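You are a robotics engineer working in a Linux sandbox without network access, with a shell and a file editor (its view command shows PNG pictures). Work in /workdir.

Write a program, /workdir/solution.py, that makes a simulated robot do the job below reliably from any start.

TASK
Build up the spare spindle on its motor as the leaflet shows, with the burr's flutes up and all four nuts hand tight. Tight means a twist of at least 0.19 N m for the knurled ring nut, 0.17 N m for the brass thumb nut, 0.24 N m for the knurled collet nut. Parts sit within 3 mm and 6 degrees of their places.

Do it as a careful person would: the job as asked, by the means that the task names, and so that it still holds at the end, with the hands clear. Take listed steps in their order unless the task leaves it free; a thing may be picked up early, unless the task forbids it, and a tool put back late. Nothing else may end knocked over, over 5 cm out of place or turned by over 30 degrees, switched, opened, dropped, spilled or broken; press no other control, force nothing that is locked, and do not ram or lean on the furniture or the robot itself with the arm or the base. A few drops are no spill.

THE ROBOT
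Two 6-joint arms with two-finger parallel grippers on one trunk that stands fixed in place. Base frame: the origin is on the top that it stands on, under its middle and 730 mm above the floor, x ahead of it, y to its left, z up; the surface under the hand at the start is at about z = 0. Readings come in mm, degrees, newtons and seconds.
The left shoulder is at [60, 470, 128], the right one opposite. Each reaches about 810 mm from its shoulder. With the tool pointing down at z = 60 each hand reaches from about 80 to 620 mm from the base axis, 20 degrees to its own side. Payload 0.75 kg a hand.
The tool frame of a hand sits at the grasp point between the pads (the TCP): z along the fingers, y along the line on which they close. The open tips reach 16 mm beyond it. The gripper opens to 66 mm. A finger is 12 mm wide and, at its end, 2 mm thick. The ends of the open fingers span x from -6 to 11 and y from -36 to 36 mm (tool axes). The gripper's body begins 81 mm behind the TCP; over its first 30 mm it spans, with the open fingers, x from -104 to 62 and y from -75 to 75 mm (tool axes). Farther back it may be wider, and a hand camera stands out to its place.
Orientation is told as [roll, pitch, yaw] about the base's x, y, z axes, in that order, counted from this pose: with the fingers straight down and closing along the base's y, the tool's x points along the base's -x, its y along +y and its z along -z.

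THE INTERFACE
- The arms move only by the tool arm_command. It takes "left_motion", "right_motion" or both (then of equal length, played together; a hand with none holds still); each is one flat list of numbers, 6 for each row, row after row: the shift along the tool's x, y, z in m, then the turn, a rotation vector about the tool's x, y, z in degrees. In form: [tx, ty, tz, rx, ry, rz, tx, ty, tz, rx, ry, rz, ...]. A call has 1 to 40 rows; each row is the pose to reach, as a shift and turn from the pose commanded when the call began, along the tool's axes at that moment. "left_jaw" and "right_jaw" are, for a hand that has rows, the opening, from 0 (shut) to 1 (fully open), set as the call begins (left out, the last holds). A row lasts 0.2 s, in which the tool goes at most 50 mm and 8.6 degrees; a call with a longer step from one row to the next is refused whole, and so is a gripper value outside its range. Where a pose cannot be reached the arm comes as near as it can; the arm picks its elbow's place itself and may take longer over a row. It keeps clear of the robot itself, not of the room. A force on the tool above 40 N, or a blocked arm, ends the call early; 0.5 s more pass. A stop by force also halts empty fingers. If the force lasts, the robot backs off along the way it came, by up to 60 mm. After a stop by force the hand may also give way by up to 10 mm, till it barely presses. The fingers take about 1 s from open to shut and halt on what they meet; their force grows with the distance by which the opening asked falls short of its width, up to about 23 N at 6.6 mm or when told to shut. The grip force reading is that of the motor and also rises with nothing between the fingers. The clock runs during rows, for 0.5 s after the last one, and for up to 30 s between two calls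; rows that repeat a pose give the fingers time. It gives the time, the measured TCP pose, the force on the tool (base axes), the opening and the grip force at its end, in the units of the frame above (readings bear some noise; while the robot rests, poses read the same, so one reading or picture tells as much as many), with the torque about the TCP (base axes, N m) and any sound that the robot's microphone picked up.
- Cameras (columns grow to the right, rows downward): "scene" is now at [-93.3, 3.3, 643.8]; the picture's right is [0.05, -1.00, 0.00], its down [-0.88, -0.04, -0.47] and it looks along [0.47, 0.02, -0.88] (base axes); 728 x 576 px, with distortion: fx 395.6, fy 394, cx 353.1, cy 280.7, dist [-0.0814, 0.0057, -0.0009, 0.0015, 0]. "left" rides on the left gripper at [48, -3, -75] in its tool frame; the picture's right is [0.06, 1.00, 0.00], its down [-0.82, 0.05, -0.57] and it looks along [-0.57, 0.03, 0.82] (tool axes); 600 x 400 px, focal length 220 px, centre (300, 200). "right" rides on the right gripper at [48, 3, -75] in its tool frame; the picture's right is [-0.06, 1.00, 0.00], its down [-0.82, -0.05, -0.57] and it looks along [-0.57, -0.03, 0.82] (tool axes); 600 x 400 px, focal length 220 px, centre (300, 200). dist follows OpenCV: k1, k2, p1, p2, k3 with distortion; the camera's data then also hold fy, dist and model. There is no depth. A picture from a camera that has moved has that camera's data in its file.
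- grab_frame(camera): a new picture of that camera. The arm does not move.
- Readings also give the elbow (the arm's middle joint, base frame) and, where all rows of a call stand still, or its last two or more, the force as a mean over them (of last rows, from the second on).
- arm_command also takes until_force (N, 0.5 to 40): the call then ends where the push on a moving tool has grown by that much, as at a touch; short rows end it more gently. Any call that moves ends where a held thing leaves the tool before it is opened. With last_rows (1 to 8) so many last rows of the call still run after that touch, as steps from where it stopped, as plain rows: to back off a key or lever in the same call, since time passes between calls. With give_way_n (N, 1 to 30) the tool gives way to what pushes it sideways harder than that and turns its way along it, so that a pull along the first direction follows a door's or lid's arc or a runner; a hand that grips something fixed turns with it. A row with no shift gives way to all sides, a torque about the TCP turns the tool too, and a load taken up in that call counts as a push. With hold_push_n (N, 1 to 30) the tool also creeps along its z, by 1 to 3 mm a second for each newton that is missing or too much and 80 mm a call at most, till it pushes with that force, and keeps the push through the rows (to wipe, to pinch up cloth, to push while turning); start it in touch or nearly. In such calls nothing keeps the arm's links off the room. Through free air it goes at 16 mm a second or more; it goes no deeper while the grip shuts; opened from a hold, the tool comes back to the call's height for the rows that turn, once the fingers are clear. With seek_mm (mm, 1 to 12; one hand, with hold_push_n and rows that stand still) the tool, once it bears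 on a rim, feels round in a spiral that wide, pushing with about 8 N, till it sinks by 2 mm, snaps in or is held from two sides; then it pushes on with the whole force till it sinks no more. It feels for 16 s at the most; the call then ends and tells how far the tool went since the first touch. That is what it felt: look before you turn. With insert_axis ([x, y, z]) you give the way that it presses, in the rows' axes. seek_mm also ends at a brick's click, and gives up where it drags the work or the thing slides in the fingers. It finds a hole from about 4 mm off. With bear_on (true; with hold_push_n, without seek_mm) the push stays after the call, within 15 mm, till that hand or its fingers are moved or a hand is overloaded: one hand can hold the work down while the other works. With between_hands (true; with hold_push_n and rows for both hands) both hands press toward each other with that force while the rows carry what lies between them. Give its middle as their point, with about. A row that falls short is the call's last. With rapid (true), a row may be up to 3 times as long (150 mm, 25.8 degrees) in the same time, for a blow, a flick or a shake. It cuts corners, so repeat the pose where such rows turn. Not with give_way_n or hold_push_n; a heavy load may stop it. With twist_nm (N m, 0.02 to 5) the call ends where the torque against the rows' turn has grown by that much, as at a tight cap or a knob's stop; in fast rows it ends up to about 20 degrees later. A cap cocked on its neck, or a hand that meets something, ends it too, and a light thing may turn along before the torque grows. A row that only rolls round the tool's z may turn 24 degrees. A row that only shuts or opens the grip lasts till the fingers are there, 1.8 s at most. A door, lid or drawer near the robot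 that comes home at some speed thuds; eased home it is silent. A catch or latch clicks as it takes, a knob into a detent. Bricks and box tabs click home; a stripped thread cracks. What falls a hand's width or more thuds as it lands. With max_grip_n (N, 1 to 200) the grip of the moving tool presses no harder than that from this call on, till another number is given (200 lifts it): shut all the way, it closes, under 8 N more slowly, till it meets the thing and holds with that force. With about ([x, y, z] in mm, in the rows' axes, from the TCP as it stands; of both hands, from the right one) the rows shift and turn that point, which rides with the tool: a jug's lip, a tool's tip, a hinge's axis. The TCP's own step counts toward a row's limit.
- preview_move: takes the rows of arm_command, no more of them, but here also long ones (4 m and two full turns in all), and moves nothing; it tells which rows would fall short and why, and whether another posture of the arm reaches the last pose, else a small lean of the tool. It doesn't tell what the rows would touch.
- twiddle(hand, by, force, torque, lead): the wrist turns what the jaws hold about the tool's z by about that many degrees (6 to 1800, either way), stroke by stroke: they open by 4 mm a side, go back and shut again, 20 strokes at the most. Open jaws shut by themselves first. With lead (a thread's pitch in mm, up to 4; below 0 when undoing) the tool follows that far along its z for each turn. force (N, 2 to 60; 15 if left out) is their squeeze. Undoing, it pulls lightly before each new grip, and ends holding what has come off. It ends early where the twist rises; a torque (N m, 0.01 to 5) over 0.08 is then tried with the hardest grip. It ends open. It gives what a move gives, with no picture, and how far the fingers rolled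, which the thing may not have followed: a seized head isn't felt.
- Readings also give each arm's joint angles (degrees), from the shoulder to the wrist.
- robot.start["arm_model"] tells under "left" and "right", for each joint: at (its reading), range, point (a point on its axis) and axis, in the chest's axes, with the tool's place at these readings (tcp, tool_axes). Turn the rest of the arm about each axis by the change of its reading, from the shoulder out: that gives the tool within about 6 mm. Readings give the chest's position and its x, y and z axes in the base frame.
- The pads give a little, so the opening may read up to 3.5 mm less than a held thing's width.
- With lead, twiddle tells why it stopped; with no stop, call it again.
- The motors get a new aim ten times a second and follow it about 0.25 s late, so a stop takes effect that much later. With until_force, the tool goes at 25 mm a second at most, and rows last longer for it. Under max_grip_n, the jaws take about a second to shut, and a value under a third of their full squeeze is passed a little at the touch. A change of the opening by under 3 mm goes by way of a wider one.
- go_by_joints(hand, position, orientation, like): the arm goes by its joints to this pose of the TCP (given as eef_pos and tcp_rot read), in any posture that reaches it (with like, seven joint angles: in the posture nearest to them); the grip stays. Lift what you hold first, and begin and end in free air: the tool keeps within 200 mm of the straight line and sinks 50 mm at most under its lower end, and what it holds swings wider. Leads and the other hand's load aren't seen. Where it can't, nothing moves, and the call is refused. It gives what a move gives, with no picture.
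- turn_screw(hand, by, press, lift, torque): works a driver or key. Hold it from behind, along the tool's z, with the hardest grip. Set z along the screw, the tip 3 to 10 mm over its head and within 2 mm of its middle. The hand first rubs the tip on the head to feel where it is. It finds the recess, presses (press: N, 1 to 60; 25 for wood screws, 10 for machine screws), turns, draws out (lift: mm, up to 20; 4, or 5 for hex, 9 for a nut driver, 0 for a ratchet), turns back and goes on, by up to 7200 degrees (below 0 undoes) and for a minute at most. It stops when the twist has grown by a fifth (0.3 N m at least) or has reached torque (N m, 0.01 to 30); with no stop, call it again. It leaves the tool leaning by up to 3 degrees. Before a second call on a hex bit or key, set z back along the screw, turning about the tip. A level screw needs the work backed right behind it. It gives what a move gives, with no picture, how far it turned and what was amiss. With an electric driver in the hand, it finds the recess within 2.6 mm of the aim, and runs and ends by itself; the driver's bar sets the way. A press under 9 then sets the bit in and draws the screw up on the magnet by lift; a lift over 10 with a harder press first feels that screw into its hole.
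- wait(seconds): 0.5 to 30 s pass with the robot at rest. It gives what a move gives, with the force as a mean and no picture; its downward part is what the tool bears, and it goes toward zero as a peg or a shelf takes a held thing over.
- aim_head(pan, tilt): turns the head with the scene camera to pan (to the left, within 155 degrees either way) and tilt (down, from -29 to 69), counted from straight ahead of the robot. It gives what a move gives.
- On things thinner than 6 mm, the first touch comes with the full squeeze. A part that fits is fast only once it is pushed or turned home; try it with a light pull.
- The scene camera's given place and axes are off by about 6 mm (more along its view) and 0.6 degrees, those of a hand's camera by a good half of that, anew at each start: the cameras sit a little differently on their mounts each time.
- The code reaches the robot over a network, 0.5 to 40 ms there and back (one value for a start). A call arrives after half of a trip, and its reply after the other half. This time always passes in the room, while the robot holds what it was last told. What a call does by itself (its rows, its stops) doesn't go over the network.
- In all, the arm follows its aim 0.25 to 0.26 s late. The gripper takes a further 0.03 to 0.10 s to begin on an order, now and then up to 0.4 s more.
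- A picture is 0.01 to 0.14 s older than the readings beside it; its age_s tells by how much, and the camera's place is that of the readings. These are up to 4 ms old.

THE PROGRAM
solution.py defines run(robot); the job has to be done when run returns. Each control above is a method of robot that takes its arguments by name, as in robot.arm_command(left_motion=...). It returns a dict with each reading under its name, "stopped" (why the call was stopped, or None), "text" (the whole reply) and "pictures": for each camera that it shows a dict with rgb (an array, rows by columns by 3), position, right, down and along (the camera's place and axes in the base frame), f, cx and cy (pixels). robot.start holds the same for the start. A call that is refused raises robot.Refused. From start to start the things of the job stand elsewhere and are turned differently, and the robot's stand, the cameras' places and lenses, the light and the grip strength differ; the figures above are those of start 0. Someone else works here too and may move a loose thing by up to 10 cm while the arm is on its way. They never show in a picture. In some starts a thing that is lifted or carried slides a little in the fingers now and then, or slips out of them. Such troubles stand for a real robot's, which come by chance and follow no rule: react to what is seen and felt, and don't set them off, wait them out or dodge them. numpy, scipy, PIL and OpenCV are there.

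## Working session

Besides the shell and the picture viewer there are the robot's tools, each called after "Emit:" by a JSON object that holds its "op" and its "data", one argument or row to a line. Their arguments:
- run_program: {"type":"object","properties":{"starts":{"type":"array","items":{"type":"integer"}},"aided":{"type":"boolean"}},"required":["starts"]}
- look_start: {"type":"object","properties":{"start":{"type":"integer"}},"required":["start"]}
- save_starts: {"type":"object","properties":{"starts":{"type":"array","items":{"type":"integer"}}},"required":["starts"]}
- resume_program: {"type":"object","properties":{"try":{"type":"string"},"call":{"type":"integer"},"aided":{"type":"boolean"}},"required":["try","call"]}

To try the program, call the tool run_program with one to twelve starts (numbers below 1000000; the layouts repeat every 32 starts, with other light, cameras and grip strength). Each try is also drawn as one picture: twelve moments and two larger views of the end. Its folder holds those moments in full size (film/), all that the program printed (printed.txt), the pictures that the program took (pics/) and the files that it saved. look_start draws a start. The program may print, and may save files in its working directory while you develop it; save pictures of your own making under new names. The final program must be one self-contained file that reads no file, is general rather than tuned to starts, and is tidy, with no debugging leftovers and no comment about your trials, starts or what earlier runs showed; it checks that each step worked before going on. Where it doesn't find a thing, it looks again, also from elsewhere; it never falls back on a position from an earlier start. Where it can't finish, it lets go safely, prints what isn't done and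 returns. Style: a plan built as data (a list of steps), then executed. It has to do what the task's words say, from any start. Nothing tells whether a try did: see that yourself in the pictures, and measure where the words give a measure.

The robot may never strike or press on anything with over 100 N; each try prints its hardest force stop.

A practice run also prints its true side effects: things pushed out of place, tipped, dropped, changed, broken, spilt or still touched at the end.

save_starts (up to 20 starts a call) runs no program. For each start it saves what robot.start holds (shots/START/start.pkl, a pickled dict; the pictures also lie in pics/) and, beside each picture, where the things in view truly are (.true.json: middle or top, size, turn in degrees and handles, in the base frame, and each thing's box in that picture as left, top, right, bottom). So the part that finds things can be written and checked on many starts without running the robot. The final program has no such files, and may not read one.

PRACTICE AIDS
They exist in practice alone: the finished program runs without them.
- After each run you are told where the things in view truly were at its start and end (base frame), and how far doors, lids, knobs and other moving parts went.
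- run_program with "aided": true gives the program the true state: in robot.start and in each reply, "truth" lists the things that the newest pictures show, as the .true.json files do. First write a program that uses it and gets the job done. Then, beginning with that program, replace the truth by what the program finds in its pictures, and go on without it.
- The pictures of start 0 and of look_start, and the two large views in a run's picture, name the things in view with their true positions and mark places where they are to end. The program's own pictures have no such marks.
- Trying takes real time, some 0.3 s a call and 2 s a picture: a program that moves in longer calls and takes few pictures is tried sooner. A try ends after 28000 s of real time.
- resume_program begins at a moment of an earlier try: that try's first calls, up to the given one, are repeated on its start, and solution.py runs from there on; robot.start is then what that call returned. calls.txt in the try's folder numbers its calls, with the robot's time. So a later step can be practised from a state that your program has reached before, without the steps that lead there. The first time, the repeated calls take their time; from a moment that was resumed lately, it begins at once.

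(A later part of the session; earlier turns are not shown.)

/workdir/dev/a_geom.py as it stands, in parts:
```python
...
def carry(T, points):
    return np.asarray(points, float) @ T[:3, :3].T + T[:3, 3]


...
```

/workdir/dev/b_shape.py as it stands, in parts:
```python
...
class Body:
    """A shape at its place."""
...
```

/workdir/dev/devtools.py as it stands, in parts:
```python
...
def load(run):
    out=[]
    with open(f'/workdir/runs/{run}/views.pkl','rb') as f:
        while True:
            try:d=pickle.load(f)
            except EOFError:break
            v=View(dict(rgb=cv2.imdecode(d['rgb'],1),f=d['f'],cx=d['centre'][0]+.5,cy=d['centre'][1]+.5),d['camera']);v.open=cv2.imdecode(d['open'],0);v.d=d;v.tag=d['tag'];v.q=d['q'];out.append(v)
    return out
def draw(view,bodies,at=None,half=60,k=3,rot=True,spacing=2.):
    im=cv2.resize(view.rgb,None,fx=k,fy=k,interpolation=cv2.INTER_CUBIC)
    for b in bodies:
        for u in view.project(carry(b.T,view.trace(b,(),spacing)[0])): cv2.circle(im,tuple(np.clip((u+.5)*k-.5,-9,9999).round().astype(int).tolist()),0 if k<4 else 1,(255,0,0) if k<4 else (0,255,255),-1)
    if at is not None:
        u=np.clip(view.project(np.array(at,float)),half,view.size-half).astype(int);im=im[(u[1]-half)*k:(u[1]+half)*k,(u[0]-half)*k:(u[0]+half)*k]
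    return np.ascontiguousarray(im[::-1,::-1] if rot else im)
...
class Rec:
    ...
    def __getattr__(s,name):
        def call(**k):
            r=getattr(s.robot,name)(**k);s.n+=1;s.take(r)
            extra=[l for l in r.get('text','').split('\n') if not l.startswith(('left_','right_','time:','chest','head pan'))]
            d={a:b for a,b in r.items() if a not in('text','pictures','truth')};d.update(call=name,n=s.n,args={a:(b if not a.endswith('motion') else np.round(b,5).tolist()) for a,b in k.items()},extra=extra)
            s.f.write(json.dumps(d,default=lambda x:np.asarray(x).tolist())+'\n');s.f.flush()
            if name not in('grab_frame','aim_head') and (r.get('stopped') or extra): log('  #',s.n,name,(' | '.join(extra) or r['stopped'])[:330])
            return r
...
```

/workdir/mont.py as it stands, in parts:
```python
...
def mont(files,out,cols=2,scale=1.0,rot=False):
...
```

Emit:
{"op": "run_program", "data": {
  "starts": [0,8,27],
  "aided": true
}}

```text
start 0: the program ran to its end; ended at 236 s after 171 calls; force stops 0; side effects: none; picture: runs/010_start0/film.png
truly, at the start (base frame, mm): steel dowel middle [431.0, 133.0, 15.0], turned -173.0 degrees; steel dowel middle [237.0, -265.0, 27.0], turned 54.0 degrees; end shield middle [315.0, 195.0, 23.0], turned -90.0 degrees; ball bearing middle [369.0, 316.0, 18.0], turned 41.0 degrees; ball bearing middle [275.0, 453.0, 6.0], turned -129.0 degrees; brass spacer middle [421.0, 240.0, 8.0], turned 28.0 degrees; nose housing middle [188.0, 225.0, 50.0], turned 150.0 degrees; dust ring middle [342.0, 41.0, 17.0], turned 95.0 degrees; spring collet middle [280.0, -180.0, 26.0], turned -89.0 degrees; gold trimming burr middle [335.0, -260.0, 43.0], turned -90.0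 degrees; knurled ring nut middle [182.0, -289.0, 18.0], turned 91.0 degrees; brass thumb nut middle [255.0, -350.0, 8.0], turned 137.0 degrees; brass thumb nut middle [179.0, -66.0, 20.0], turned -8.0 degrees; knurled collet nut middle [370.0, -34.0, 24.0], turned -29.0 degrees; spindle motor middle [240.0, 30.0, 114.0], turned -90.0 degrees; spindle kit board middle [255.0, 30.0, 12.0], turned -90.0 degrees
truly, at the end (base frame, mm): steel dowel middle [268.0, 58.0, 97.0], turned 74.0 degrees; steel dowel middle [212.0, 2.0, 97.0], turned 169.0 degrees; end shield middle [241.0, 30.0, 105.0], turned 90.0 degrees; ball bearing middle [240.0, 30.0, 122.0], turned 143.0 degrees; ball bearing middle [275.0, 453.0, 6.0], turned -129.0 degrees; brass spacer middle [421.0, 240.0, 8.0], turned 28.0 degrees; nose housing middle [188.0, 225.0, 50.0], turned 150.0 degrees; dust ring middle [342.0, 41.0, 17.0], turned 95.0 degrees; spring collet middle [280.0, -180.0, 26.0], turned -89.0 degrees; gold trimming burr middle [335.0, -260.0, 43.0], turned -90.0 degrees; knurled ring nut middle [182.0, -289.0, 18.0], turned 91.0 degrees; brass thumb nut middle [255.0, -350.0, 8.0], turned 137.0 degrees; brass thumb nut middle [179.0, -66.0, 20.0], turned -8.0 degrees; knurled collet nut middle [370.0, -34.0, 24.0], turned -29.0 degrees; spindle motor middle [240.0, 30.0, 114.0], turned -90.0 degrees; spindle kit board middle [255.0, 30.0, 12.0], turned -90.0 degrees

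start 8: the program ran to its end; ended at 233 s after 158 calls; force stops 0; side effects: none; picture: runs/010_start8/film.png
truly, at the start (base frame, mm): steel dowel middle [411.0, 91.0, 27.0], turned -40.0 degrees; steel dowel middle [190.0, 34.0, 27.0], turned -67.0 degrees; end shield middle [365.0, 195.0, 23.0], turned -90.0 degrees; ball bearing middle [88.0, 208.0, 6.0], turned 95.0 degrees; ball bearing middle [474.0, 347.0, 6.0], turned 135.0 degrees; brass spacer middle [245.0, 360.0, 20.0], turned -175.0 degrees; nose housing middle [224.0, 238.0, 50.0], turned -178.0 degrees; dust ring middle [193.0, 89.0, 17.0], turned 83.0 degrees; spring collet middle [327.0, -279.0, 26.0], turned 85.0 degrees; gold trimming burr middle [385.0, -260.0, 43.0], turned -90.0 degrees; knurled ring nut middle [460.0, 208.0, 6.0], turned 16.0 degrees; brass thumb nut middle [447.0, 53.0, 8.0], turned 146.0 degrees; brass thumb nut middle [429.0, -94.0, 20.0], turned -18.0 degrees; knurled collet nut middle [401.0, -342.0, 12.0], turned -120.0 degrees; spindle motor middle [290.0, 30.0, 114.0], turned -90.0 degrees; spindle kit board middle [305.0, 30.0, 12.0], turned -90.0 degrees
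truly, at the end (base frame, mm): steel dowel middle [318.0, 58.0, 97.0], turned -140.0 degrees; steel dowel middle [262.0, 2.0, 97.0], turned -123.0 degrees; end shield middle [332.0, 259.0, 23.0], turned -88.0 degrees; ball bearing middle [290.0, 30.0, 100.0], turned -23.0 degrees; ball bearing middle [474.0, 347.0, 6.0], turned 135.0 degrees; brass spacer middle [245.0, 360.0, 20.0], turned -175.0 degrees; nose housing middle [224.0, 238.0, 50.0], turned -178.0 degrees; dust ring middle [193.0, 89.0, 17.0], turned 83.0 degrees; spring collet middle [327.0, -279.0, 26.0], turned 85.0 degrees; gold trimming burr middle [385.0, -260.0, 43.0], turned -90.0 degrees; knurled ring nut middle [460.0, 208.0, 6.0], turned 16.0 degrees; brass thumb nut middle [447.0, 53.0, 8.0], turned 146.0 degrees; brass thumb nut middle [429.0, -94.0, 20.0], turned -18.0 degrees; knurled collet nut middle [401.0, -342.0, 12.0], turned -120.0 degrees; spindle motor middle [290.0, 30.0, 114.0], turned -90.0 degrees; spindle kit board middle [305.0, 30.0, 12.0], turned -90.0 degrees

start 27: the program ran to its end; ended at 251 s after 187 calls; force stops 0; side effects: none; picture: runs/010_start27/film.png
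truly, at the start (base frame, mm): steel dowel middle [161.0, -106.0, 27.0], turned 17.0 degrees; steel dowel middle [258.0, -306.0, 27.0], turned -14.0 degrees; end shield middle [254.0, 341.0, 23.0], turned -33.0 degrees; ball bearing middle [384.0, 74.0, 6.0], turned -116.0 degrees; ball bearing middle [465.0, 233.0, 6.0], turned 87.0 degrees; brass spacer middle [37.0, 323.0, 8.0], turned 130.0 degrees; nose housing middle [100.0, 221.0, 50.0], turned -48.0 degrees; dust ring middle [332.0, -284.0, 17.0], turned 87.0 degrees; spring collet middle [134.0, -229.0, 26.0], turned 154.0 degrees; gold trimming burr middle [285.0, -260.0, 43.0], turned -90.0 degrees; knurled ring nut middle [331.0, -144.0, 18.0], turned 171.0 degrees; brass thumb nut middle [211.0, -131.0, 20.0], turned 106.0 degrees; brass thumb nut middle [230.0, -73.0, 20.0], turned -98.0 degrees; knurled collet nut middle [243.0, -264.0, 24.0], turned 37.0 degrees; spindle motor middle [190.0, 30.0, 114.0], turned -90.0 degrees; spindle kit board middle [205.0, 30.0, 12.0], turned -90.0 degrees
truly, at the end (base frame, mm): steel dowel middle [218.0, 58.0, 97.0], turned -70.0 degrees; steel dowel middle [162.0, 2.0, 97.0], turned -50.0 degrees; end shield middle [190.0, 30.0, 105.0], turned -90.0 degrees; ball bearing middle [190.0, 30.0, 122.0], turned -108.0 degrees; brass spacer middle [37.0, 323.0, 8.0], turned 130.0 degrees; nose housing middle [100.0, 221.0, 50.0], turned -48.0 degrees; dust ring middle [332.0, -284.0, 17.0], turned 87.0 degrees; spring collet middle [134.0, -229.0, 26.0], turned 154.0 degrees; gold trimming burr middle [285.0, -260.0, 43.0], turned -90.0 degrees; knurled ring nut middle [331.0, -144.0, 18.0], turned 171.0 degrees; brass thumb nut middle [211.0, -131.0, 20.0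], turned 106.0 degrees; brass thumb nut middle [230.0, -73.0, 20.0], turned -98.0 degrees; knurled collet nut middle [243.0, -264.0, 24.0], turned 37.0 degrees; spindle motor middle [190.0, 30.0, 114.0], turned -90.0 degrees; spindle kit board middle [205.0, 30.0, 12.0], turned -90.0 degrees; spindle leaflet middle [478.0, -250.0, 133.0], turned -88.0 degrees
```

```bash
cd /workdir/runs; cut -c1-220 010_start0/log.txt; sed -n '/== end shield/,$p' 010_start8/log.txt | cut -c1-220 | head -30
```

```text
[    4] stand [-240.88  -35.01    0.  ]
[    7]   # 3 arm_command left joints allow a turn about the tool's z of: [170.0, -170.0]
[    8]   # 4 arm_command right joints allow a turn about the tool's z of: [170.0, -170.0]
[   11]   # 5 arm_command left joints allow a turn about the tool's z of: [160.0, -180.0]
[   14]   # 7 arm_command left joints allow a turn about the tool's z of: [150.0, -190.0]
[   19]   # 9 arm_command left joints allow a turn about the tool's z of: [170.0, -170.0]
[   22]   # 11 arm_command left joints allow a turn about the tool's z of: [170.0, -170.0]
[   26]   # 13 arm_command left joints allow a turn about the tool's z of: [150.0, -200.0]
[   31]   # 15 arm_command left joints allow a turn about the tool's z of: [170.0, -170.0]
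[   34]   # 16 arm_command right joints allow a turn about the tool's z of: [170.0, -170.0]
[   37]   # 18 arm_command right joints allow a turn about the tool's z of: [190.0, -160.0]
[   41]   # 20 arm_command right joints allow a turn about the tool's z of: [160.0, -180.0]
[   45]   # 22 arm_command right joints allow a turn about the tool's z of: [190.0, -160.0]
[   48]   # 24 arm_command right joints allow a turn about the tool's z of: [200.0, -150.0]
[   50] steel dowel [191. 103.  15.] 0 [-0.18  0.21  0.03] 0 3
[   50] steel dowel [  -3. -295.   27.] 0 [ 0.29 -0.25 -0.02] 0 3
[   50] end shield [ 75. 165.  23.] 0 [ 0.06 -0.51  0.03] 0 3
[   51] ball bearing [129. 286.  18.] 0 [-0.05 -0.6   0.  ] 0 3
[   51] ball bearing [ 35. 423.   6.] 0 [ 0.15 -1.59  0.02] 0 3
[   52] brass spacer [181. 210.   8.] 0 [ 0.15 -0.78 -0.01] 0 3
[   55] nose housing [-52. 195.  50.] 0 [ 0.03 -0.23  0.59] 0 3
[   56] dust ring [102.  11.  17.] 0 [0.22 0.15 0.17] 0 3
[   56] spring collet [  40. -210.   26.] 0 [-0.   -0.08 -0.46] 0 3
[   57] gold trimming burr [  95. -290.   43.] 0 [ 0.47 -0.27 -1.25] 1 3
[   57] knurled ring nut [ -58. -319.   18.] 0 [ 0.05 -0.29 -0.55] 0 3
[   58] brass thumb nut [  15. -380.    8.] 0 [ 0.47 -0.86 -0.5 ] 180 2
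[   58] brass thumb nut [-61. -96.  20.] 0 [ 0.16 -0.14 -0.5 ] 180 3
[   59] knurled collet nut [130. -64.  24.] 0 [ 0.03 -0.13  0.08] 0 3
[   59] == steel dowel call 25
[   67]   # 26 arm_command right joints allow a turn about the tool's z of: [170.0, -170.0]
[   70]   # 27 arm_command left joints allow a turn about the tool's z of: [170.0, -170.0]
[   71]   close left 0.98 [ 0.94 -0.65  0.02  0.02 -0.05  0.  ] 0.85 (array([191., 103.,  15.]), 0, -173.0, [0.0, 30.0])
[   72]   # 29 arm_command left joints allow a turn about the tool's z of: [170.0, -170.0]
[   72]   near [ 1.46 -1.51  0.99  0.03  0.05 -0.22]
[   73]   # 30 arm_command left joints allow a turn about the tool's z of: [170.0, -170.0]
[   73]   at [-0.4  -1.27  0.69  0.01 -0.05 -0.23] [-4.   3.6  0.7]
[   75]   # 31 arm_command left joints allow a turn about the tool's z of: [170.0, -170.0]
[   76]   # 32 arm_command left joints allow a turn about the tool's z of: [170.0, -170.0]
[   76]   at [ 0.39 -0.23  0.17  0.    0.25 -0.04] [-1.3  0.7 -2.3]
[   77]   # 33 arm_command left joints allow a turn about the tool's z of: [170.0, -170.0]
[   77]   shut 6.7 23.0 [-0.95 -0.45  0.04  0.23 -0.16  0.06] [ 4.2 -4.1 -0.2] 58.1
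[   77]   hold vs plan [-0.31  1.11 -0.29  0.25 -0.02  0.13]
[   79]   # 34 arm_command left joints allow a turn about the tool's z of: [170.0, -170.0]
[   79]   lifted 6.7 [-0.5 -0.2 -4.2]
[   80]    in hand [ 0.03 -0.6   0.5   0.43  0.07 -0.  ] 0.75 40
[   80]    est [192.12 100.81  42.61] 0.4631572193303216 (array([191., 101.,  43.]), 1, -173.0, [28.0, 58.0])
[   87]   # 36 arm_command left joints allow a turn about the tool's z of: [70.0, -280.0]
[   89]   # 37 arm_command left joints allow a turn about the tool's z of: [70.0, -280.0]
[   90]   hover share 0.89 [ 0.06 -0.12 -0.17 -0.03  0.02  0.06]
[   90]    in hand [ 0.34 -0.26  0.96  0.32  0.49 -0.  ] 0.86 40
[   90]    foot [ 0.91 -1.61  4.85] 0.7672840697356507 (array([ 29.,  27., 114.]), 0, 72.0, [99.0, 129.0])
[   91]   # 39 arm_command left joints allow a turn about the tool's z of: [70.0, -280.0]
[   92]   # 40 arm_command left joints allow a turn about the tool's z of: [70.0, -280.0]
[   93]   # 41 arm_command left joints allow a turn about the tool's z of: [70.0, -280.0]
[   93]    settled [0.36 0.54 1.69] 0.061206096719754285 [ 3.5 -4.9  1. ]
[   96]   # 42 arm_command left joints allow a turn about the tool's z of: [70.0, -280.0] | stopped in row 3 (left hand): the force on the tool changed by as much as was asked; the commanded pose now lies on the row's li
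[   96]    down True [27.55 27.84 92.47] 0.2 [-1.3  0.2  0.7] aim-read [-0.39  0.99 -0.17] 70.7
[   99]   # 43 arm_command left joints allow a turn about the tool's z of: [70.0, -280.0]
[  100]    in hand [-0.39  0.16 -0.22 -0.61 -0.7  -0.  ] 0.82 40
[  100]    foot [27.71 29.04 92.62] 1.0 (array([ 28.,  29., 108.]), 1, 72.0, [93.0, 123.0])
[  105]   # 45 arm_command left joints allow a turn about the tool's z of: [70.0, -280.0] | stopped in row 5 (left hand): the force on the tool changed by as much as was asked; the commanded pose now lies on the row's li
[  105]    down True [27.8  28.22 81.73] 0.2 [ 2.4 -1.2  3.7] aim-read [-1.6   0.93 -0.05] 73.4
[  108]   # 46 arm_command left joints allow a turn about the tool's z of: [70.0, -280.0]
[  109]    in hand [ 0.19  0.08  0.01 -0.1   0.34 -0.  ] 0.27 39
[  109]    foot [28.07 28.17 81.84] 0.5 (array([28., 28., 97.]), 1, 72.0, [82.0, 112.0])
[  111]   # 48 arm_command left joints allow a turn about the tool's z of: [70.0, -280.0]
[  113]   # 49 arm_command left joints allow a turn about the tool's z of: [70.0, -280.0]
[  115]   after (array([28., 28., 97.]), 0, 72.0, [82.0, 112.0]) 77.4
[  115] == steel dowel call 50
[  120]   # 51 arm_command left joints allow a turn about the tool's z of: [170.0, -170.0]
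[  124]   # 52 arm_command right joints allow a turn about the tool's z of: [20.0, -330.0]
[  126]   close right 0.97 [-0.37 -0.24  0.    0.    0.02 -0.  ] 0.71 (array([  -3., -295.,   27.]), 0, 54.0, [12.0, 42.0])
[  127]   # 54 arm_command right joints allow a turn about the tool's z of: [20.0, -330.0]
[  127]   near [ 0.14  0.26 -1.62  0.04 -0.08  0.22]
[  128]   # 55 arm_command right joints allow a turn about the tool's z of: [20.0, -330.0]
[  128]   at [-0.3   0.15  0.07  0.08  0.03  0.29] [-0.2  0.8  2.5]
[  128]   at [-0.3   0.15  0.07  0.08  0.03  0.29] [-0.2  0.8  2.5]
[  129]   # 56 arm_command right joints allow a turn about the tool's z of: [20.0, -330.0]
[  129]   shut 6.7 23.3 [-0.64  0.67  0.28 -0.12 -0.17  0.29] [-0.1  0.5  1.9] 93.4
[  129]   hold vs plan [-0.79  0.79  0.04  0.17  0.21  0.23]
[  131]   # 57 arm_command right joints allow a turn about the tool's z of: [20.0, -330.0]
[  131]   lifted 6.7 [ 0.1 -0.1 -3.9]
[  133]    in hand [-0.42  0.07 -0.32  0.25 -0.62  0.01] 0.9 41
[  133]    est [  -2.75 -295.81   56.12] 0.6739113062143588 (array([  -2., -295.,   56.]), 0, 54.0, [41.0, 71.0])
[  142]   # 59 arm_command right joints allow a turn about the tool's z of: [100.0, -240.0]
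[  145]   # 60 arm_command right joints allow a turn about the tool's z of: [100.0, -240.0]
[  146]   hover share 0.77 [-0.15  0.23  0.07  0.04 -0.02  0.  ]
[  146]    in hand [ 0.01  0.09 -0.16 -0.19  0.16 -0.  ] 0.72 42
[  146]    foot [-0.09  0.29  4.05] 0.35368916722744376 (array([-29., -28., 113.]), 1, 165.0, [98.0, 128.0])
[  147]   # 62 arm_command right joints allow a turn about the tool's z of: [100.0, -240.0]
[  148]   # 63 arm_command right joints allow a turn about the tool's z of: [100.0, -240.0]
[  149]   # 64 arm_command right joints allow a turn about the tool's z of: [100.0, -240.0]
[  149]    settled [0.07 0.79 3.58] 0.21606909454004572 [-0.2 -1.9  0.5]
[  151]   # 65 arm_command right joints allow a turn about the tool's z of: [100.0, -240.0] | stopped in row 4 (right hand): the force on the tool changed by as much as was asked; the commanded pose now lies on the row's
[  151]    down True [-27.11 -28.49  92.43] 0.4 [-0.8 -4.8 -1.7] aim-read [-1.52  0.91  0.01] 107.5
[  153]   # 66 arm_command right joints allow a turn about the tool's z of: [100.0, -240.0]
[  155]    in hand [-0.05  0.37 -0.35 -1.    0.08 -0.  ] 0.59 44
[  155]    foot [-27.93 -28.35  92.12] 1.3 (array([-28., -28., 107.]), 1, 166.0, [92.0, 122.0])
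[  160]   # 68 arm_command right joints allow a turn about the tool's z of: [100.0, -240.0]
[  160]    down False [-27.27 -27.75  84.07] 0.4 [0.1 1.4 2.1] aim-read [-0.64 -0.59 -6.98] 110.1
[  162]   # 69 arm_command right joints allow a turn about the tool's z of: [100.0, -240.0]
[  163]    in hand [-0.62 -0.15  0.16  0.23 -0.9   0.  ] 0.37 45
[  163]    foot [-26.69 -28.13  83.63] 0.7 (array([-28., -28.,  99.]), 2, 166.0, [84.0, 115.0])
[  165]   # 71 arm_command right joints allow a turn about the tool's z of: [100.0, -240.0]
[  167]   # 72 arm_command right joints allow a turn about the tool's z of: [110.0, -240.0]
[  169]   after (array([-28., -28.,  97.]), 0, 167.0, [82.0, 112.0]) 114.2
[  169] == end shield call 73
[  176]   # 74 arm_command right joints allow a turn about the tool's z of: [170.0, -170.0]
[  181]   # 75 arm_command left joints allow a turn about the tool's z of: [320.0, -20.0]
[  182]   close left 0.99 [-0.07  0.15 -0.06  0.28 -0.29 -0.02] 0.74 (array([ 75., 165.,  23.]), 0, -90.0, [12.0, 34.0])
[  183]   # 77 arm_command left joints allow a turn about the tool's z of: [320.0, -20.0]
[  183]   near [ 0.12 -0.2   0.35 -0.07 -0.35  0.16]
[  185]   # 78 arm_command left joints allow a turn about the tool's z of: [320.0, -20.0]
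[  185]   at [ 1.06 -0.26 -0.91 -0.    0.04  0.03] [ 3.6 -5.8 -0.7]
[  186]   # 79 arm_command left joints allow a turn about the tool's z of: [320.0, -20.0]
[  186]   # 80 arm_command left joints allow a turn about the tool's z of: [320.0, -20.0]
[  186]   at [-0.44  0.25  0.65 -0.16 -0.25  0.13] [-0.1  0.9 -2.9]
[  189]   # 81 arm_command left joints allow a turn about the tool's z of: [320.0, -20.0]
[  189]   shut 46.5 23.2 [-0.38 -0.15  0.15 -0.21 -0.15  0.04] [-0.4 -0.7 -0.1] 133.1
[  189]   hold vs plan [-0.03 -0.49 -0.07 -0.15 -0.2  -0.07]
[  191]   # 82 arm_command left joints allow a turn about the tool's z of: [320.0, -20.0]
[  191]   lifted 46.5 [ 0.9 -0.2 -5.7]
[  192]    in hand [ 0.08  0.12  0.31 -0.08 -0.19  0.  ] 0.64 626
[  192]    est [ 74.05 164.97  50.25] 0.25196808948045707 (array([ 74., 166.,  50.]), 0, -90.0, [39.0, 62.0])
[  202]   # 84 arm_command left joints allow a turn about the tool's z of: [180.0, -160.0]
[  206]   # 85 arm_command left joints allow a turn about the tool's z of: [140.0, -200.0]
[  207]   # 86 arm_command left joints allow a turn about the tool's z of: [140.0, -200.0]
[  208]   hover share 0.0 [0. 0. 0. 0. 0. 0.]
[  208]    in hand [ 0.16  0.45 -0.09 -0.05  0.29 -0.13] 0.71 629
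[  209]    foot [ 0.71 -0.05  2.58] 0.4409385541246716 (array([  1.,   0., 230.]), 0, 90.0, [219.0, 242.0])
[  210]   # 88 arm_command left joints allow a turn about the tool's z of: [140.0, -200.0]
[  211]   # 89 arm_command left joints allow a turn about the tool's z of: [140.0, -200.0]
[  212]   # 90 arm_command left joints allow a turn about the tool's z of: [140.0, -200.0]
[  212]    settled [0.09 0.04 4.95] 0.31165321793715267 [-1.   3.2 -3. ]
[  223]   # 91 arm_command left joints allow a turn about the tool's z of: [140.0, -210.0] | stopped in row 33 (left hand): the force on the tool changed by as much as was asked; the commanded pose now lies on the row's 
[  224]    down True [-0.59  0.47 99.03] 0.3 [-0.4  1.9 -3. ] aim-read [3.11 1.57 0.12] 155.7
[  226]   # 92 arm_command left joints allow a turn about the tool's z of: [140.0, -210.0]
[  227]    in hand [ 0.04 -0.65 -0.09 -0.34 -0.12  0.19] 0.46 621
[  227]    foot [ 0.02  0.34 99.13] 0.1 (array([  0.,   1., 110.]), 0, 90.0, [99.0, 121.0])
[  230]   # 94 arm_command left joints allow a turn about the tool's z of: [130.0, -210.0] | stopped in row 3 (left hand): the force on the tool changed by as much as was asked; the commanded pose now lies on the row's l
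[  230]    down True [-0.56  0.21 98.95] 0.1 [ 0.1 -0.1 -3.2] aim-read [3.21 1.47 0.32] 157.9
[  232]   # 95 arm_command left joints allow a turn about the tool's z of: [130.0, -210.0]
[  233]    in hand [ 0.13 -0.16  0.14 -0.12  0.22  0.2 ] 0.48 624
[  233]    foot [-0.02  0.67 99.02] 0.4 (array([  0.,   1., 110.]), 0, 90.0, [99.0, 121.0])
[  236]   # 97 arm_command left joints allow a turn about the tool's z of: [130.0, -210.0]
[  238]   # 98 arm_command left joints allow a turn about the tool's z of: [130.0, -210.0]
[  240]   # 99 arm_command left joints allow a turn about the tool's z of: [130.0, -210.0]
[  241]   # 100 arm_command left joints allow a turn about the tool's z of: [130.0, -210.0]
[  244]   # 101 arm_command left joints allow a turn about the tool's z of: [130.0, -210.0] | stopped in row 3 (left hand): the force on the tool changed by as much as was asked; the commanded pose now lies on the row's 
[  244]    down True [-0.2   0.1  99.25] 0.4 [-1.4  0.8 -2.3] aim-read [ 5.54  1.73 -0.26] 163.3
[  246]   # 102 arm_command left joints allow a turn about the tool's z of: [130.0, -210.0]
[  247]    in hand [ 0.12 -0.06  0.14  0.05 -0.18 -0.09] 0.47 623
[  247]    foot [ 0.56  0.34 99.32] 0.5 (array([  1.,   1., 110.]), 1, 90.0, [99.0, 122.0])
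[  250]   # 104 arm_command left joints allow a turn about the tool's z of: [130.0, -210.0] | stopped in row 3 (left hand): the force on the tool changed by as much as was asked; the commanded pose now lies on the row's 
[  250]    down True [-0.26  0.29 99.39] 0.4 [-0.3  0.1 -2.3] aim-read [ 3.68  0.85 -2.39] 165.3
[  252]   # 105 arm_command left joints allow a turn about the tool's z of: [130.0, -210.0]
[  253]    in hand [ 0.08 -0.04  0.03 -0.01 -0.07 -0.06] 0.46 621
[  253]    foot [ 0.5   0.19 99.28] 0.5 (array([  1.,   1., 110.]), 1, 90.0, [98.0, 122.0])
[  256]   # 107 arm_command left joints allow a turn about the tool's z of: [130.0, -210.0]
[  258]   # 108 arm_command left joints allow a turn about the tool's z of: [130.0, -210.0]
[  260]   # 109 arm_command left joints allow a turn about the tool's z of: [130.0, -210.0]
[  261]   # 110 arm_command left joints allow a turn about the tool's z of: [130.0, -210.0]
[  265]   # 111 arm_command left joints allow a turn about the tool's z of: [130.0, -210.0] | stopped in row 4 (left hand): the force on the tool changed by as much as was asked; the commanded pose now lies on the row's 
[  265]    down True [  0.13  -0.06 100.26] 0.4 [-0.2  1.2 -3.1] aim-read [5.35 0.7  0.29] 171.0
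[  267]   # 112 arm_command left joints allow a turn about the tool's z of: [130.0, -210.0]
[  268]    in hand [-0.21 -0.2  -0.45 -1.05 -0.02 -0.14] 0.43 626
[  268]    foot [ 0.83 -0.02 99.48] 0.6 (array([  1.,   0., 111.]), 1, 90.0, [99.0, 123.0])
[  271]   # 114 arm_command left joints allow a turn about the tool's z of: [130.0, -210.0] | stopped in row 3 (left hand): the force on the tool changed by as much as was asked; the commanded pose now lies on the row's 
[  271]    down True [ 0.41 -0.93 99.79] 0.2 [-0.2  2.   2. ] aim-read [5.45 1.2  0.19] 172.9
[  273]   # 115 arm_command left joints allow a turn about the tool's z of: [130.0, -210.0]
[  274]    in hand [-0.   -0.21 -0.05 -0.6  -0.19 -0.03] 0.47 629
[  274]    foot [ 0.93 -0.56 99.43] 0.5 (array([  1.,   0., 111.]), 1, 90.0, [99.0, 123.0])
[  277]   # 117 arm_command left joints allow a turn about the tool's z of: [130.0, -210.0]
[  279]   # 118 arm_command left joints allow a turn about the tool's z of: [130.0, -210.0]
[  280]   # 119 arm_command left joints allow a turn about the tool's z of: [130.0, -210.0]
[  282]   # 120 arm_command left joints allow a turn about the tool's z of: [130.0, -210.0]
[  283]   # 121 arm_command left joints allow a turn about the tool's z of: [130.0, -210.0]
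[  285]   # 122 arm_command left joints allow a turn about the tool's z of: [130.0, -210.0]
[  286]   after (array([  1.,   0., 105.]), 0, 90.0, [94.0, 116.0]) 180.0
[  286] == ball bearing call 123
[  295]   # 124 arm_command left joints allow a turn about the tool's z of: [20.0, -320.0]
[  297]   close left 0.86 [-0.63  0.47  0.19 -0.12  0.37  0.  ] 0.72 (array([129., 286.,  18.]), 0, 41.0, [12.0, 24.0])
[  298]   # 126 arm_command left joints allow a turn about the tool's z of: [20.0, -320.0]
[  299]   near [-0.8   3.58 -0.86 -0.27 -0.08  0.55]
[  299]   # 127 arm_command left joints allow a turn about the tool's z of: [20.0, -320.0]
[  299]   at [-0.33  1.78 -0.81 -0.14 -0.29  0.27] [0.6 0.  1.9]
[  300]   # 128 arm_command left joints allow a turn about the tool's z of: [20.0, -320.0]
[  301]   # 129 arm_command left joints allow a turn about the tool's z of: [20.0, -320.0]
[  301]   at [-0.74  1.05  0.18 -0.22  0.21  0.08] [ 5.9 -2.1 -1.9]
[  303]   # 130 arm_command left joints allow a turn about the tool's z of: [20.0, -320.0]
[  303]   shut 45.8 23.1 [-0.58  0.56  0.21 -0.07  0.21  0.16] [ 4.7 -2.   0.5] 194.5
[  303]   hold vs plan [ 0.34  0.72 -0.08  0.08  0.24  0.11]
[  305]   # 131 arm_command left joints allow a turn about the tool's z of: [20.0, -320.0]
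[  305]   lifted 45.8 [-0.2  0.  -3.6]
[  307]    in hand [ 0.17  0.56  0.6   0.14  0.19 -0.  ] 0.8 643
[  307]    est [127.54 285.97  47.83] 1.0359108853339378 (array([128., 286.,  47.]), 1, 41.0, [41.0, 53.0])
[  315]   # 133 arm_command left joints allow a turn about the tool's z of: [170.0, -170.0]
[  317]   # 134 arm_command left joints allow a turn about the tool's z of: [170.0, -170.0]
[  319]   hover share 0.96 [ 0.4  -0.02  0.06 -0.02 -0.04  0.02]
[  319]    in hand [-0.17  0.05 -0.23  0.12  0.13 -0.  ] 0.78 643
[  319]    foot [1.   0.71 3.06] 0.49493022722535907 (array([  1.,   1., 226.]), 1, 136.0, [219.0, 232.0])
[  320]   # 136 arm_command left joints allow a turn about the tool's z of: [170.0, -170.0]
[  321]   # 137 arm_command left joints allow a turn about the tool's z of: [170.0, -170.0]
[  322]   # 138 arm_command left joints allow a turn about the tool's z of: [170.0, -170.0]
[  322]    settled [0.32 0.13 2.91] 0.18695996635712236 [ 1.1 -3.3 -2.5]
[  329]   # 139 arm_command left joints allow a turn about the tool's z of: [170.0, -170.0] | stopped in row 18 (left hand): the force on the tool changed by as much as was asked; the commanded pose now lies on the row's
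[  330]    down True [  0.12  -2.05 157.83] 0.5 [-0.8  1.5 -2.3] aim-read [9.61 2.64 0.1 ] 211.3
[  332]   # 140 arm_command left joints allow a turn about the tool's z of: [170.0, -170.0]
[  333]    in hand [ 0.2  -0.16 -0.09  0.41 -0.75  0.  ] 0.32 647
[  333]    foot [  0.86  -1.69 157.67] 0.3 (array([  0.,  -1., 164.]), 11, 136.0, [153.0, 176.0])
[  336]   # 142 arm_command left joints allow a turn about the tool's z of: [170.0, -170.0] | stopped in row 2 (left hand): the force on the tool changed by as much as was asked; the commanded pose now lies on the row's 
[  336]    down True [  0.48  -2.02 157.29] 0.3 [-1.3  3.2 -0.5] aim-read [ 9.43  2.03 -1.8 ] 213.5
[  339]   # 143 arm_command left joints allow a turn about the tool's z of: [170.0, -170.0]
[  340]    in hand [-0.12 -0.15 -0.11 -0.24 -0.55 -0.  ] 0.31 648
[  340]    foot [  1.01  -2.02 157.3 ] 0.3 (array([  0.,  -1., 164.]), 11, 137.0, [152.0, 176.0])
[  342]   # 145 arm_command left joints allow a turn about the tool's z of: [170.0, -170.0]
[  344]   # 146 arm_command left joints allow a turn about the tool's z of: [170.0, -170.0]
[  346]   # 147 arm_command left joints allow a turn about the tool's z of: [170.0, -170.0]
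[  347]   # 148 arm_command left joints allow a turn about the tool's z of: [170.0, -170.0]
[  350]   # 149 arm_command left joints allow a turn about the tool's z of: [170.0, -170.0] | stopped in row 3 (left hand): the force on the tool changed by as much as was asked; the commanded pose now lies on the row's 
[  350]    down True [  0.17  -1.02 158.19] 0.6 [-1.4  0.1 -3.2] aim-read [ 8.    3.88 -1.76] 218.8
[  352]   # 150 arm_command left joints allow a turn about the tool's z of: [170.0, -170.0]
[  354]    in hand [-0.21  0.03  0.06  0.88  0.76  0.  ] 0.3 649
[  354]    foot [  0.58  -0.9  157.94] 1.6 (array([  0.,  -1., 164.]), 11, 141.0, [153.0, 176.0])
[  357]   # 152 arm_command left joints allow a turn about the tool's z of: [170.0, -170.0] | stopped in row 2 (left hand): the force on the tool changed by as much as was asked; the commanded pose now lies on the row's 
[  357]    down True [  0.13  -1.51 158.19] 1.5 [-0.7  0.9 -2. ] aim-read [ 8.    4.08 -1.56] 220.8
[  359]   # 153 arm_command left joints allow a turn about the tool's z of: [170.0, -170.0]
[  360]    in hand [-0.06  0.16  0.16  0.58  0.31  0.  ] 0.31 648
[  360]    foot [  0.5   -1.12 157.91] 2.1 (array([  0.,  -1., 164.]), 11, 142.0, [152.0, 176.0])
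[  363]   # 155 arm_command left joints allow a turn about the tool's z of: [170.0, -170.0]
[  364]   # 156 arm_command left joints allow a turn about the tool's z of: [170.0, -170.0]
[  366]   # 157 arm_command left joints allow a turn about the tool's z of: [170.0, -170.0]
[  368]   # 158 arm_command left joints allow a turn about the tool's z of: [170.0, -170.0]
[  372]   # 159 arm_command left joints allow a turn about the tool's z of: [170.0, -170.0] | stopped in row 2 (left hand): the force on the tool changed by as much as was asked; the commanded pose now lies on the row's 
[  372]    down True [  0.19  -1.27 160.62] 0.5 [ 0.6  0.3 -0.3] aim-read [ 8.54  3.3  -1.01] 226.3
[  374]   # 160 arm_command left joints allow a turn about the tool's z of: [170.0, -170.0]
[  376]    in hand [ 0.12  0.1  -0.1   0.23  0.4   0.01] 0.31 648
[  376]    foot [  0.51  -0.89 160.36] 1.0 (array([  0.,  -1., 167.]), 10, 142.0, [155.0, 179.0])
[  379]   # 162 arm_command left joints allow a turn about the tool's z of: [170.0, -170.0] | stopped in row 3 (left hand): the force on the tool changed by as much as was asked; the commanded pose now lies on the row's 
[  379]    down True [  0.17  -1.07 158.48] 1.1 [ 0.3  0.1 -4.6] aim-read [ 8.73  3.28 -0.06] 228.5
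[  381]   # 163 arm_command left joints allow a turn about the tool's z of: [170.0, -170.0]
[  382]    in hand [0.04 0.08 0.17 0.52 0.26 0.  ] 0.34 648
[  382]    foot [  0.36  -0.84 158.54] 1.4 (array([  0.,  -1., 165.]), 11, 142.0, [153.0, 177.0])
[  385]   # 165 arm_command left joints allow a turn about the tool's z of: [170.0, -170.0]
[  387]   # 166 arm_command left joints allow a turn about the tool's z of: [170.0, -170.0]
[  389]   # 167 arm_command left joints allow a turn about the tool's z of: [170.0, -170.0]
[  391]   # 168 arm_command left joints allow a turn about the tool's z of: [170.0, -170.0]
[  393]   # 169 arm_command left joints allow a turn about the tool's z of: [170.0, -170.0]
[  394]   # 170 arm_command left joints allow a turn about the tool's z of: [170.0, -170.0]
[  396]   after (array([  0.,   0., 122.]), 0, 143.0, [116.0, 128.0]) 235.6
[  396] == brass spacer call 171
[  398] no grip
[  398] end call 171
[  184] == end shield call 83
[  191]   # 84 arm_command right joints allow a turn about the tool's z of: [170.0, -170.0]
[  198]   # 85 arm_command left joints allow a turn about the tool's z of: [320.0, -20.0]
[  200]   close left 0.98 [-0.37 -1.58 -0.02  0.12  0.06 -2.16] 0.05 (array([ 42., 229.,  23.]), 0, -88.0, [12.0, 34.0])
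[  201]   # 87 arm_command left joints allow a turn about the tool's z of: [320.0, -20.0]
[  201]   near [ 2.4  -1.05 -2.47  0.41  0.16 -0.45]
[  203]   # 88 arm_command left joints allow a turn about the tool's z of: [320.0, -20.0]
[  203]   at [ 1.18 -0.16 -1.27  0.19  0.38 -0.23] [ 4.5 -5.6 -1.8]
[  203]   # 89 arm_command left joints allow a turn about the tool's z of: [320.0, -20.0]
[  204]   # 90 arm_command left joints allow a turn about the tool's z of: [320.0, -20.0]
[  204]   at [ 0.26  0.05 -0.95  0.04  0.17 -0.3 ] [-0.7  1.   0.6]
[  205]   # 91 arm_command left joints allow a turn about the tool's z of: [320.0, -20.0]
[  205]   shut 0.0 25.8 [ 0.42 -0.03 -0.95  0.04  0.27 -0.31] [-1.3  1.7  1.3] 142.7
[  205]   hold vs plan [-0.35  0.93 -0.58  0.21  0.25 -0.25]
[  206]   # 92 arm_command left joints allow a turn about the tool's z of: [320.0, -20.0]
[  206]   lifted 0.0 [ 0.2 -0.4 -3.3]
[  207]    in hand [ 0.38  0.4   1.29 -0.4   1.98  3.79] 0.1 503
[  208]    est [ 74.86 161.44  53.14] 2.1925113671703325 (array([ 42., 229.,  23.]), 0, -88.0, [12.0, 34.0])
[  214]   # 94 arm_command left joints allow a turn about the tool's z of: [180.0, -160.0]
[  217]   # 95 arm_command left joints allow a turn about the tool's z of: [150.0, -200.0]
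[  218]   # 96 arm_command left joints allow a turn about the tool's z of: [150.0, -200.0]
[  219]   hover share 0.99 [-0.11 -0.09  0.1  -0.01  0.01 -0.01]
[  219]    in hand [ 0.78 -0.24  1.    0.55  0.49  0.51] 0.24 492
[  219]    foot [-1.31  0.98  5.95] 0.5355736280230368 (array([ 42., 229.,  23.]), 0, -88.0, [12.0, 34.0])
[  220]   # 98 arm_command left joints allow a turn about the tool's z of: [150.0, -200.0]
[  221]   # 99 arm_command left joints allow a turn about the tool's z of: [150.0, -200.0]
[  221]   # 100 arm_command left joints allow a turn about the tool's z of: [150.0, -200.0]
[  221]    settled [-0.21 -0.5   2.83] 0.16536797464360298 [ 3.5 -2.9 -0.5]
[  223]   # 101 arm_command left joints allow a turn about the tool's z of: [140.0, -200.0] | stopped in row 5 (left hand): the force on the tool changed by as much as was asked; the commanded pose now lies on the row's 
[  223]    down True [  0.12  -0.92 207.35] 0.3 [ 1.3 -2.8 -0.2] aim-read [-1.26  1.33  2.07] 160.5
```

```bash
cd /workdir/dev; sed -i "s/if not l.startswith(('left_','right_',/if not l.startswith(('left_','right_','left joints','right joints',/" devtools.py; cd ../runs; grep -v '^\[.....\]   #' 010_start27/log.txt | sed -n '/== end shield/,$p' | grep -E '==|down|foot|after|no grip|trouble' | cut -c9-150 | head -50; cd /tmp; cat > t1.py <<'E'
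import sys;sys.path.insert(0,'/workdir/dev')
from devtools import *
K={k.name:k for k in KINDS}
V=[v for v in load('010_start0') if v.tag=='hand']
print([(i,v.d['bodies'][0][0][:5],round(v.d['bodies'][0][1][2,3])) for i,v in enumerate(V)])
mont([draw(V[i],[Body(K[n].shape,T) for n,T in V[i].d['bodies']],k=1,spacing=4) for i in (1,10,17,18)],'/tmp/m.png',2)
E
python t1.py
```

```text
== end shield call 97
   foot [7.63 3.86 1.86] 1.52174981421239 (array([  7.,   3., 229.]), 2, -89.0, [216.0, 242.0])
   down True [ -0.84  -0.42 180.29] 0.4 [-2.7  1.3 -7.3] aim-read [ 0.52  1.53 -0.07] 171.5
   foot [ -0.6   -0.31 180.72] 1.4 (array([  0.,   0., 191.]), 5, -91.0, [174.0, 208.0])
   down True [ -1.13  -0.8  172.61] 1.6 [-0.9  1.2 -7.5] aim-read [-0.51  1.27 -0.32] 174.1
   foot [ -0.53  -0.71 172.66] 2.2 (array([  0.,   0., 183.]), 6, -91.0, [165.0, 201.0])
   down True [ -0.57  -0.38 129.04] 0.2 [-1.5 -1.5 -5.6] aim-read [-0.1   2.36 -0.02] 182.1
   foot [ -0.14  -0.07 129.25] 1.0 (array([  0.,   0., 140.]), 3, -90.0, [125.0, 154.0])
   down True [ -0.31  -0.35 105.76] 0.6 [-1.3 -0.8 -4.6] aim-read [0.97 2.95 0.1 ] 185.6
   foot [  0.18   0.86 105.62] 2.8 (array([  0.,   0., 116.]), 3, -90.0, [102.0, 130.0])
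   down True [-0.63 -0.97 94.86] 0.4 [-0.6  2.  -0.5] aim-read [0.26 3.48 0.16] 192.1
   foot [-0.01 -0.63 94.82] 0.1 (array([  0.,  -1., 106.]), 1, -90.0, [94.0, 117.0])
  after (array([  0.,   0., 105.]), 0, -90.0, [94.0, 116.0]) 196.1
== ball bearing call 139
   foot [6.11 1.83 4.79] 0.8829024407180847 (array([  6.,   2., 227.]), 2, -104.0, [220.0, 234.0])
   down True [ -0.4    0.15 163.75] 0.4 [-2.2  5.  -3.4] aim-read [ 2.35  1.11 -0.22] 224.2
   foot [ -0.24   0.21 163.02] 2.9 (array([  0.,   0., 170.]), 4, -106.0, [162.0, 177.0])
   down True [ -0.24  -0.45 161.16] 2.7 [-1.7  0.6 -2.7] aim-read [2.22 1.82 0.71] 226.6
   foot [ -0.01   0.18 160.93] 5.2 (array([  0.,   0., 167.]), 7, -106.0, [158.0, 177.0])
   down True [ -0.42   0.04 158.04] 0.5 [-1.3 -0.1 -4. ] aim-read [1.79 2.76 0.36] 233.1
   foot [  0.     0.24 158.37] 1.2 (array([  0.,   0., 165.]), 1, -106.0, [158.0, 171.0])
   down True [ -0.57   0.13 155.92] 1.0 [-0.8  2.8 -4.2] aim-read [ 1.54  2.45 -0.46] 235.3
   foot [ -0.33   0.61 156.36] 1.2 (array([  0.,   0., 162.]), 1, -106.0, [156.0, 169.0])
   down True [ -0.38  -0.7  157.51] 0.4 [ 0.5 -1.3 -4.8] aim-read [ 3.13  1.88 -0.85] 240.7
   foot [  0.32  -0.56 158.34] 1.8 (array([  0.,   0., 164.]), 7, -106.0, [155.0, 174.0])
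   down True [ -0.12  -0.82 154.8 ] 1.2 [ 1.  -1.3 -4.4] aim-read [3.42 1.93 0.39] 243.1
   foot [  0.42  -0.3  154.94] 1.9 (array([  0.,   0., 161.]), 6, -106.0, [152.0, 170.0])
  after (array([  0.,   0., 122.]), 0, -108.0, [116.0, 128.0]) 250.6
== brass spacer call 187
no grip
[(0, 'steel', 28), (1, 'steel', 99), (2, 'steel', 93), (3, 'steel', 82), (4, 'steel', 41), (5, 'steel', 98), (6, 'steel', 92), (7, 'steel', 84), (8, 'end s', 39), (9, 'end s', 219), (10, 'end s', 99), (11, 'end s', 99), (12, 'end s', 99), (13, 'end s', 99), (14, 'end s', 99), (15, 'end s', 99), (16, 'ball ', 42), (17, 'ball ', 220), (18, 'ball ', 158), (19, 'ball ', 157), (20, 'ball ', 158), (21, 'ball ', 158), (22, 'ball ', 160), (23, 'ball ', 159)]
```

View /tmp/m.png

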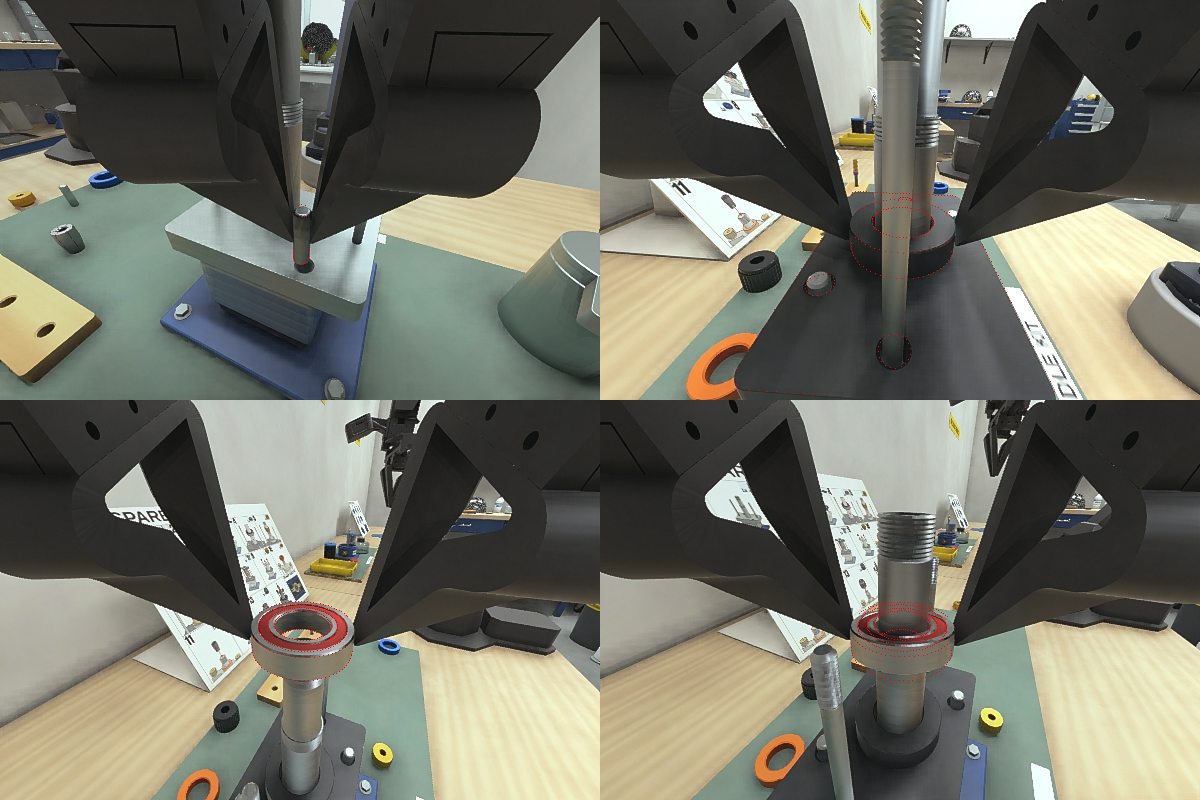

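```bash
cd /tmp; cat > t1.py <<'E'
import sys;sys.path.insert(0,'/workdir/dev')
from devtools import *
for run in('010_start0','010_start27','010_start8'):
  V=[v for v in load(run) if v.tag=='hand' and v.d['bodies'][0][0]=='end shield']
  v=V[-1];tool=v.camera@inv(LENSES['left'])
  print(run,v.d['bodies'][0][1][:3,3],v.q.round(),*carry(inv(tool),[(0,49,190.5),(0,-49,190.5),(0,0,216.5),(28,28,112),(-28,-28,112)]).round(0))
E
python t1.py; ls /workdir/runs/010_start0/film /workdir/runs/006_start9 /workdir/runs/005_start18 | head -60
```

```text
010_start0 [ 0.93 -0.56 99.43] [-62.   7. 106. -21.  39.  39.] [  4.  -2. -73.] [-79.  -1. -21.] [-51.  -1. -69.] [28. 26.  5.] [-19. -30.  34.]
010_start27 [-0.01 -0.63 94.82] [-64.   6. 110. -34.  40.  63.] [ -3. -12. -79.] [-81.   9. -23.] [-57.  -2. -72.] [31. 22. -7.] [-23. -21.  33.]
010_start8 [  2.65  -6.2  204.5 ] [-59.  10.  81.  -7.  63.  29.] [62.  4. 15.] [-21. -11.  64.] [ 8. -3. 17.] [80. 29. 95.] [ 40. -35. 119.]
/workdir/runs/005_start18:
calls.txt
film
film.png
log.jsonl
pics
printed.txt
solution.py
v000_left.png
v001_left.png
v002_left.png
v003_left.png
v004_left.png
v005_left.png
v006_left.png
v007_left.png
v008_left.png
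v009_left.png
v010_left.png
v011_left.png
v012_left.png
v013_left.png
v014_left.png
v015_left.png
v016_left.png
v017_left.png
v018_left.png
v019_left.png
v020_left.png
v021_left.png
v022_left.png
v023_left.png
v024_left.png
v025_right.png
v026_right.png
v027_right.png
v028_right.png
v029_right.png
v030_right.png
v031_right.png
v032_right.png
v033_right.png
v034_right.png
v035_right.png
v036_right.png
v037_right.png
v038_right.png
v039_scene.png
v040_right.png
v041_scene.png
v042_right.png
v043_scene.png
v044_right.png
v045_scene.png
v046_right.png
v047_left.png
v048_left.png

/workdir/runs/006_start9:
calls.txt
```

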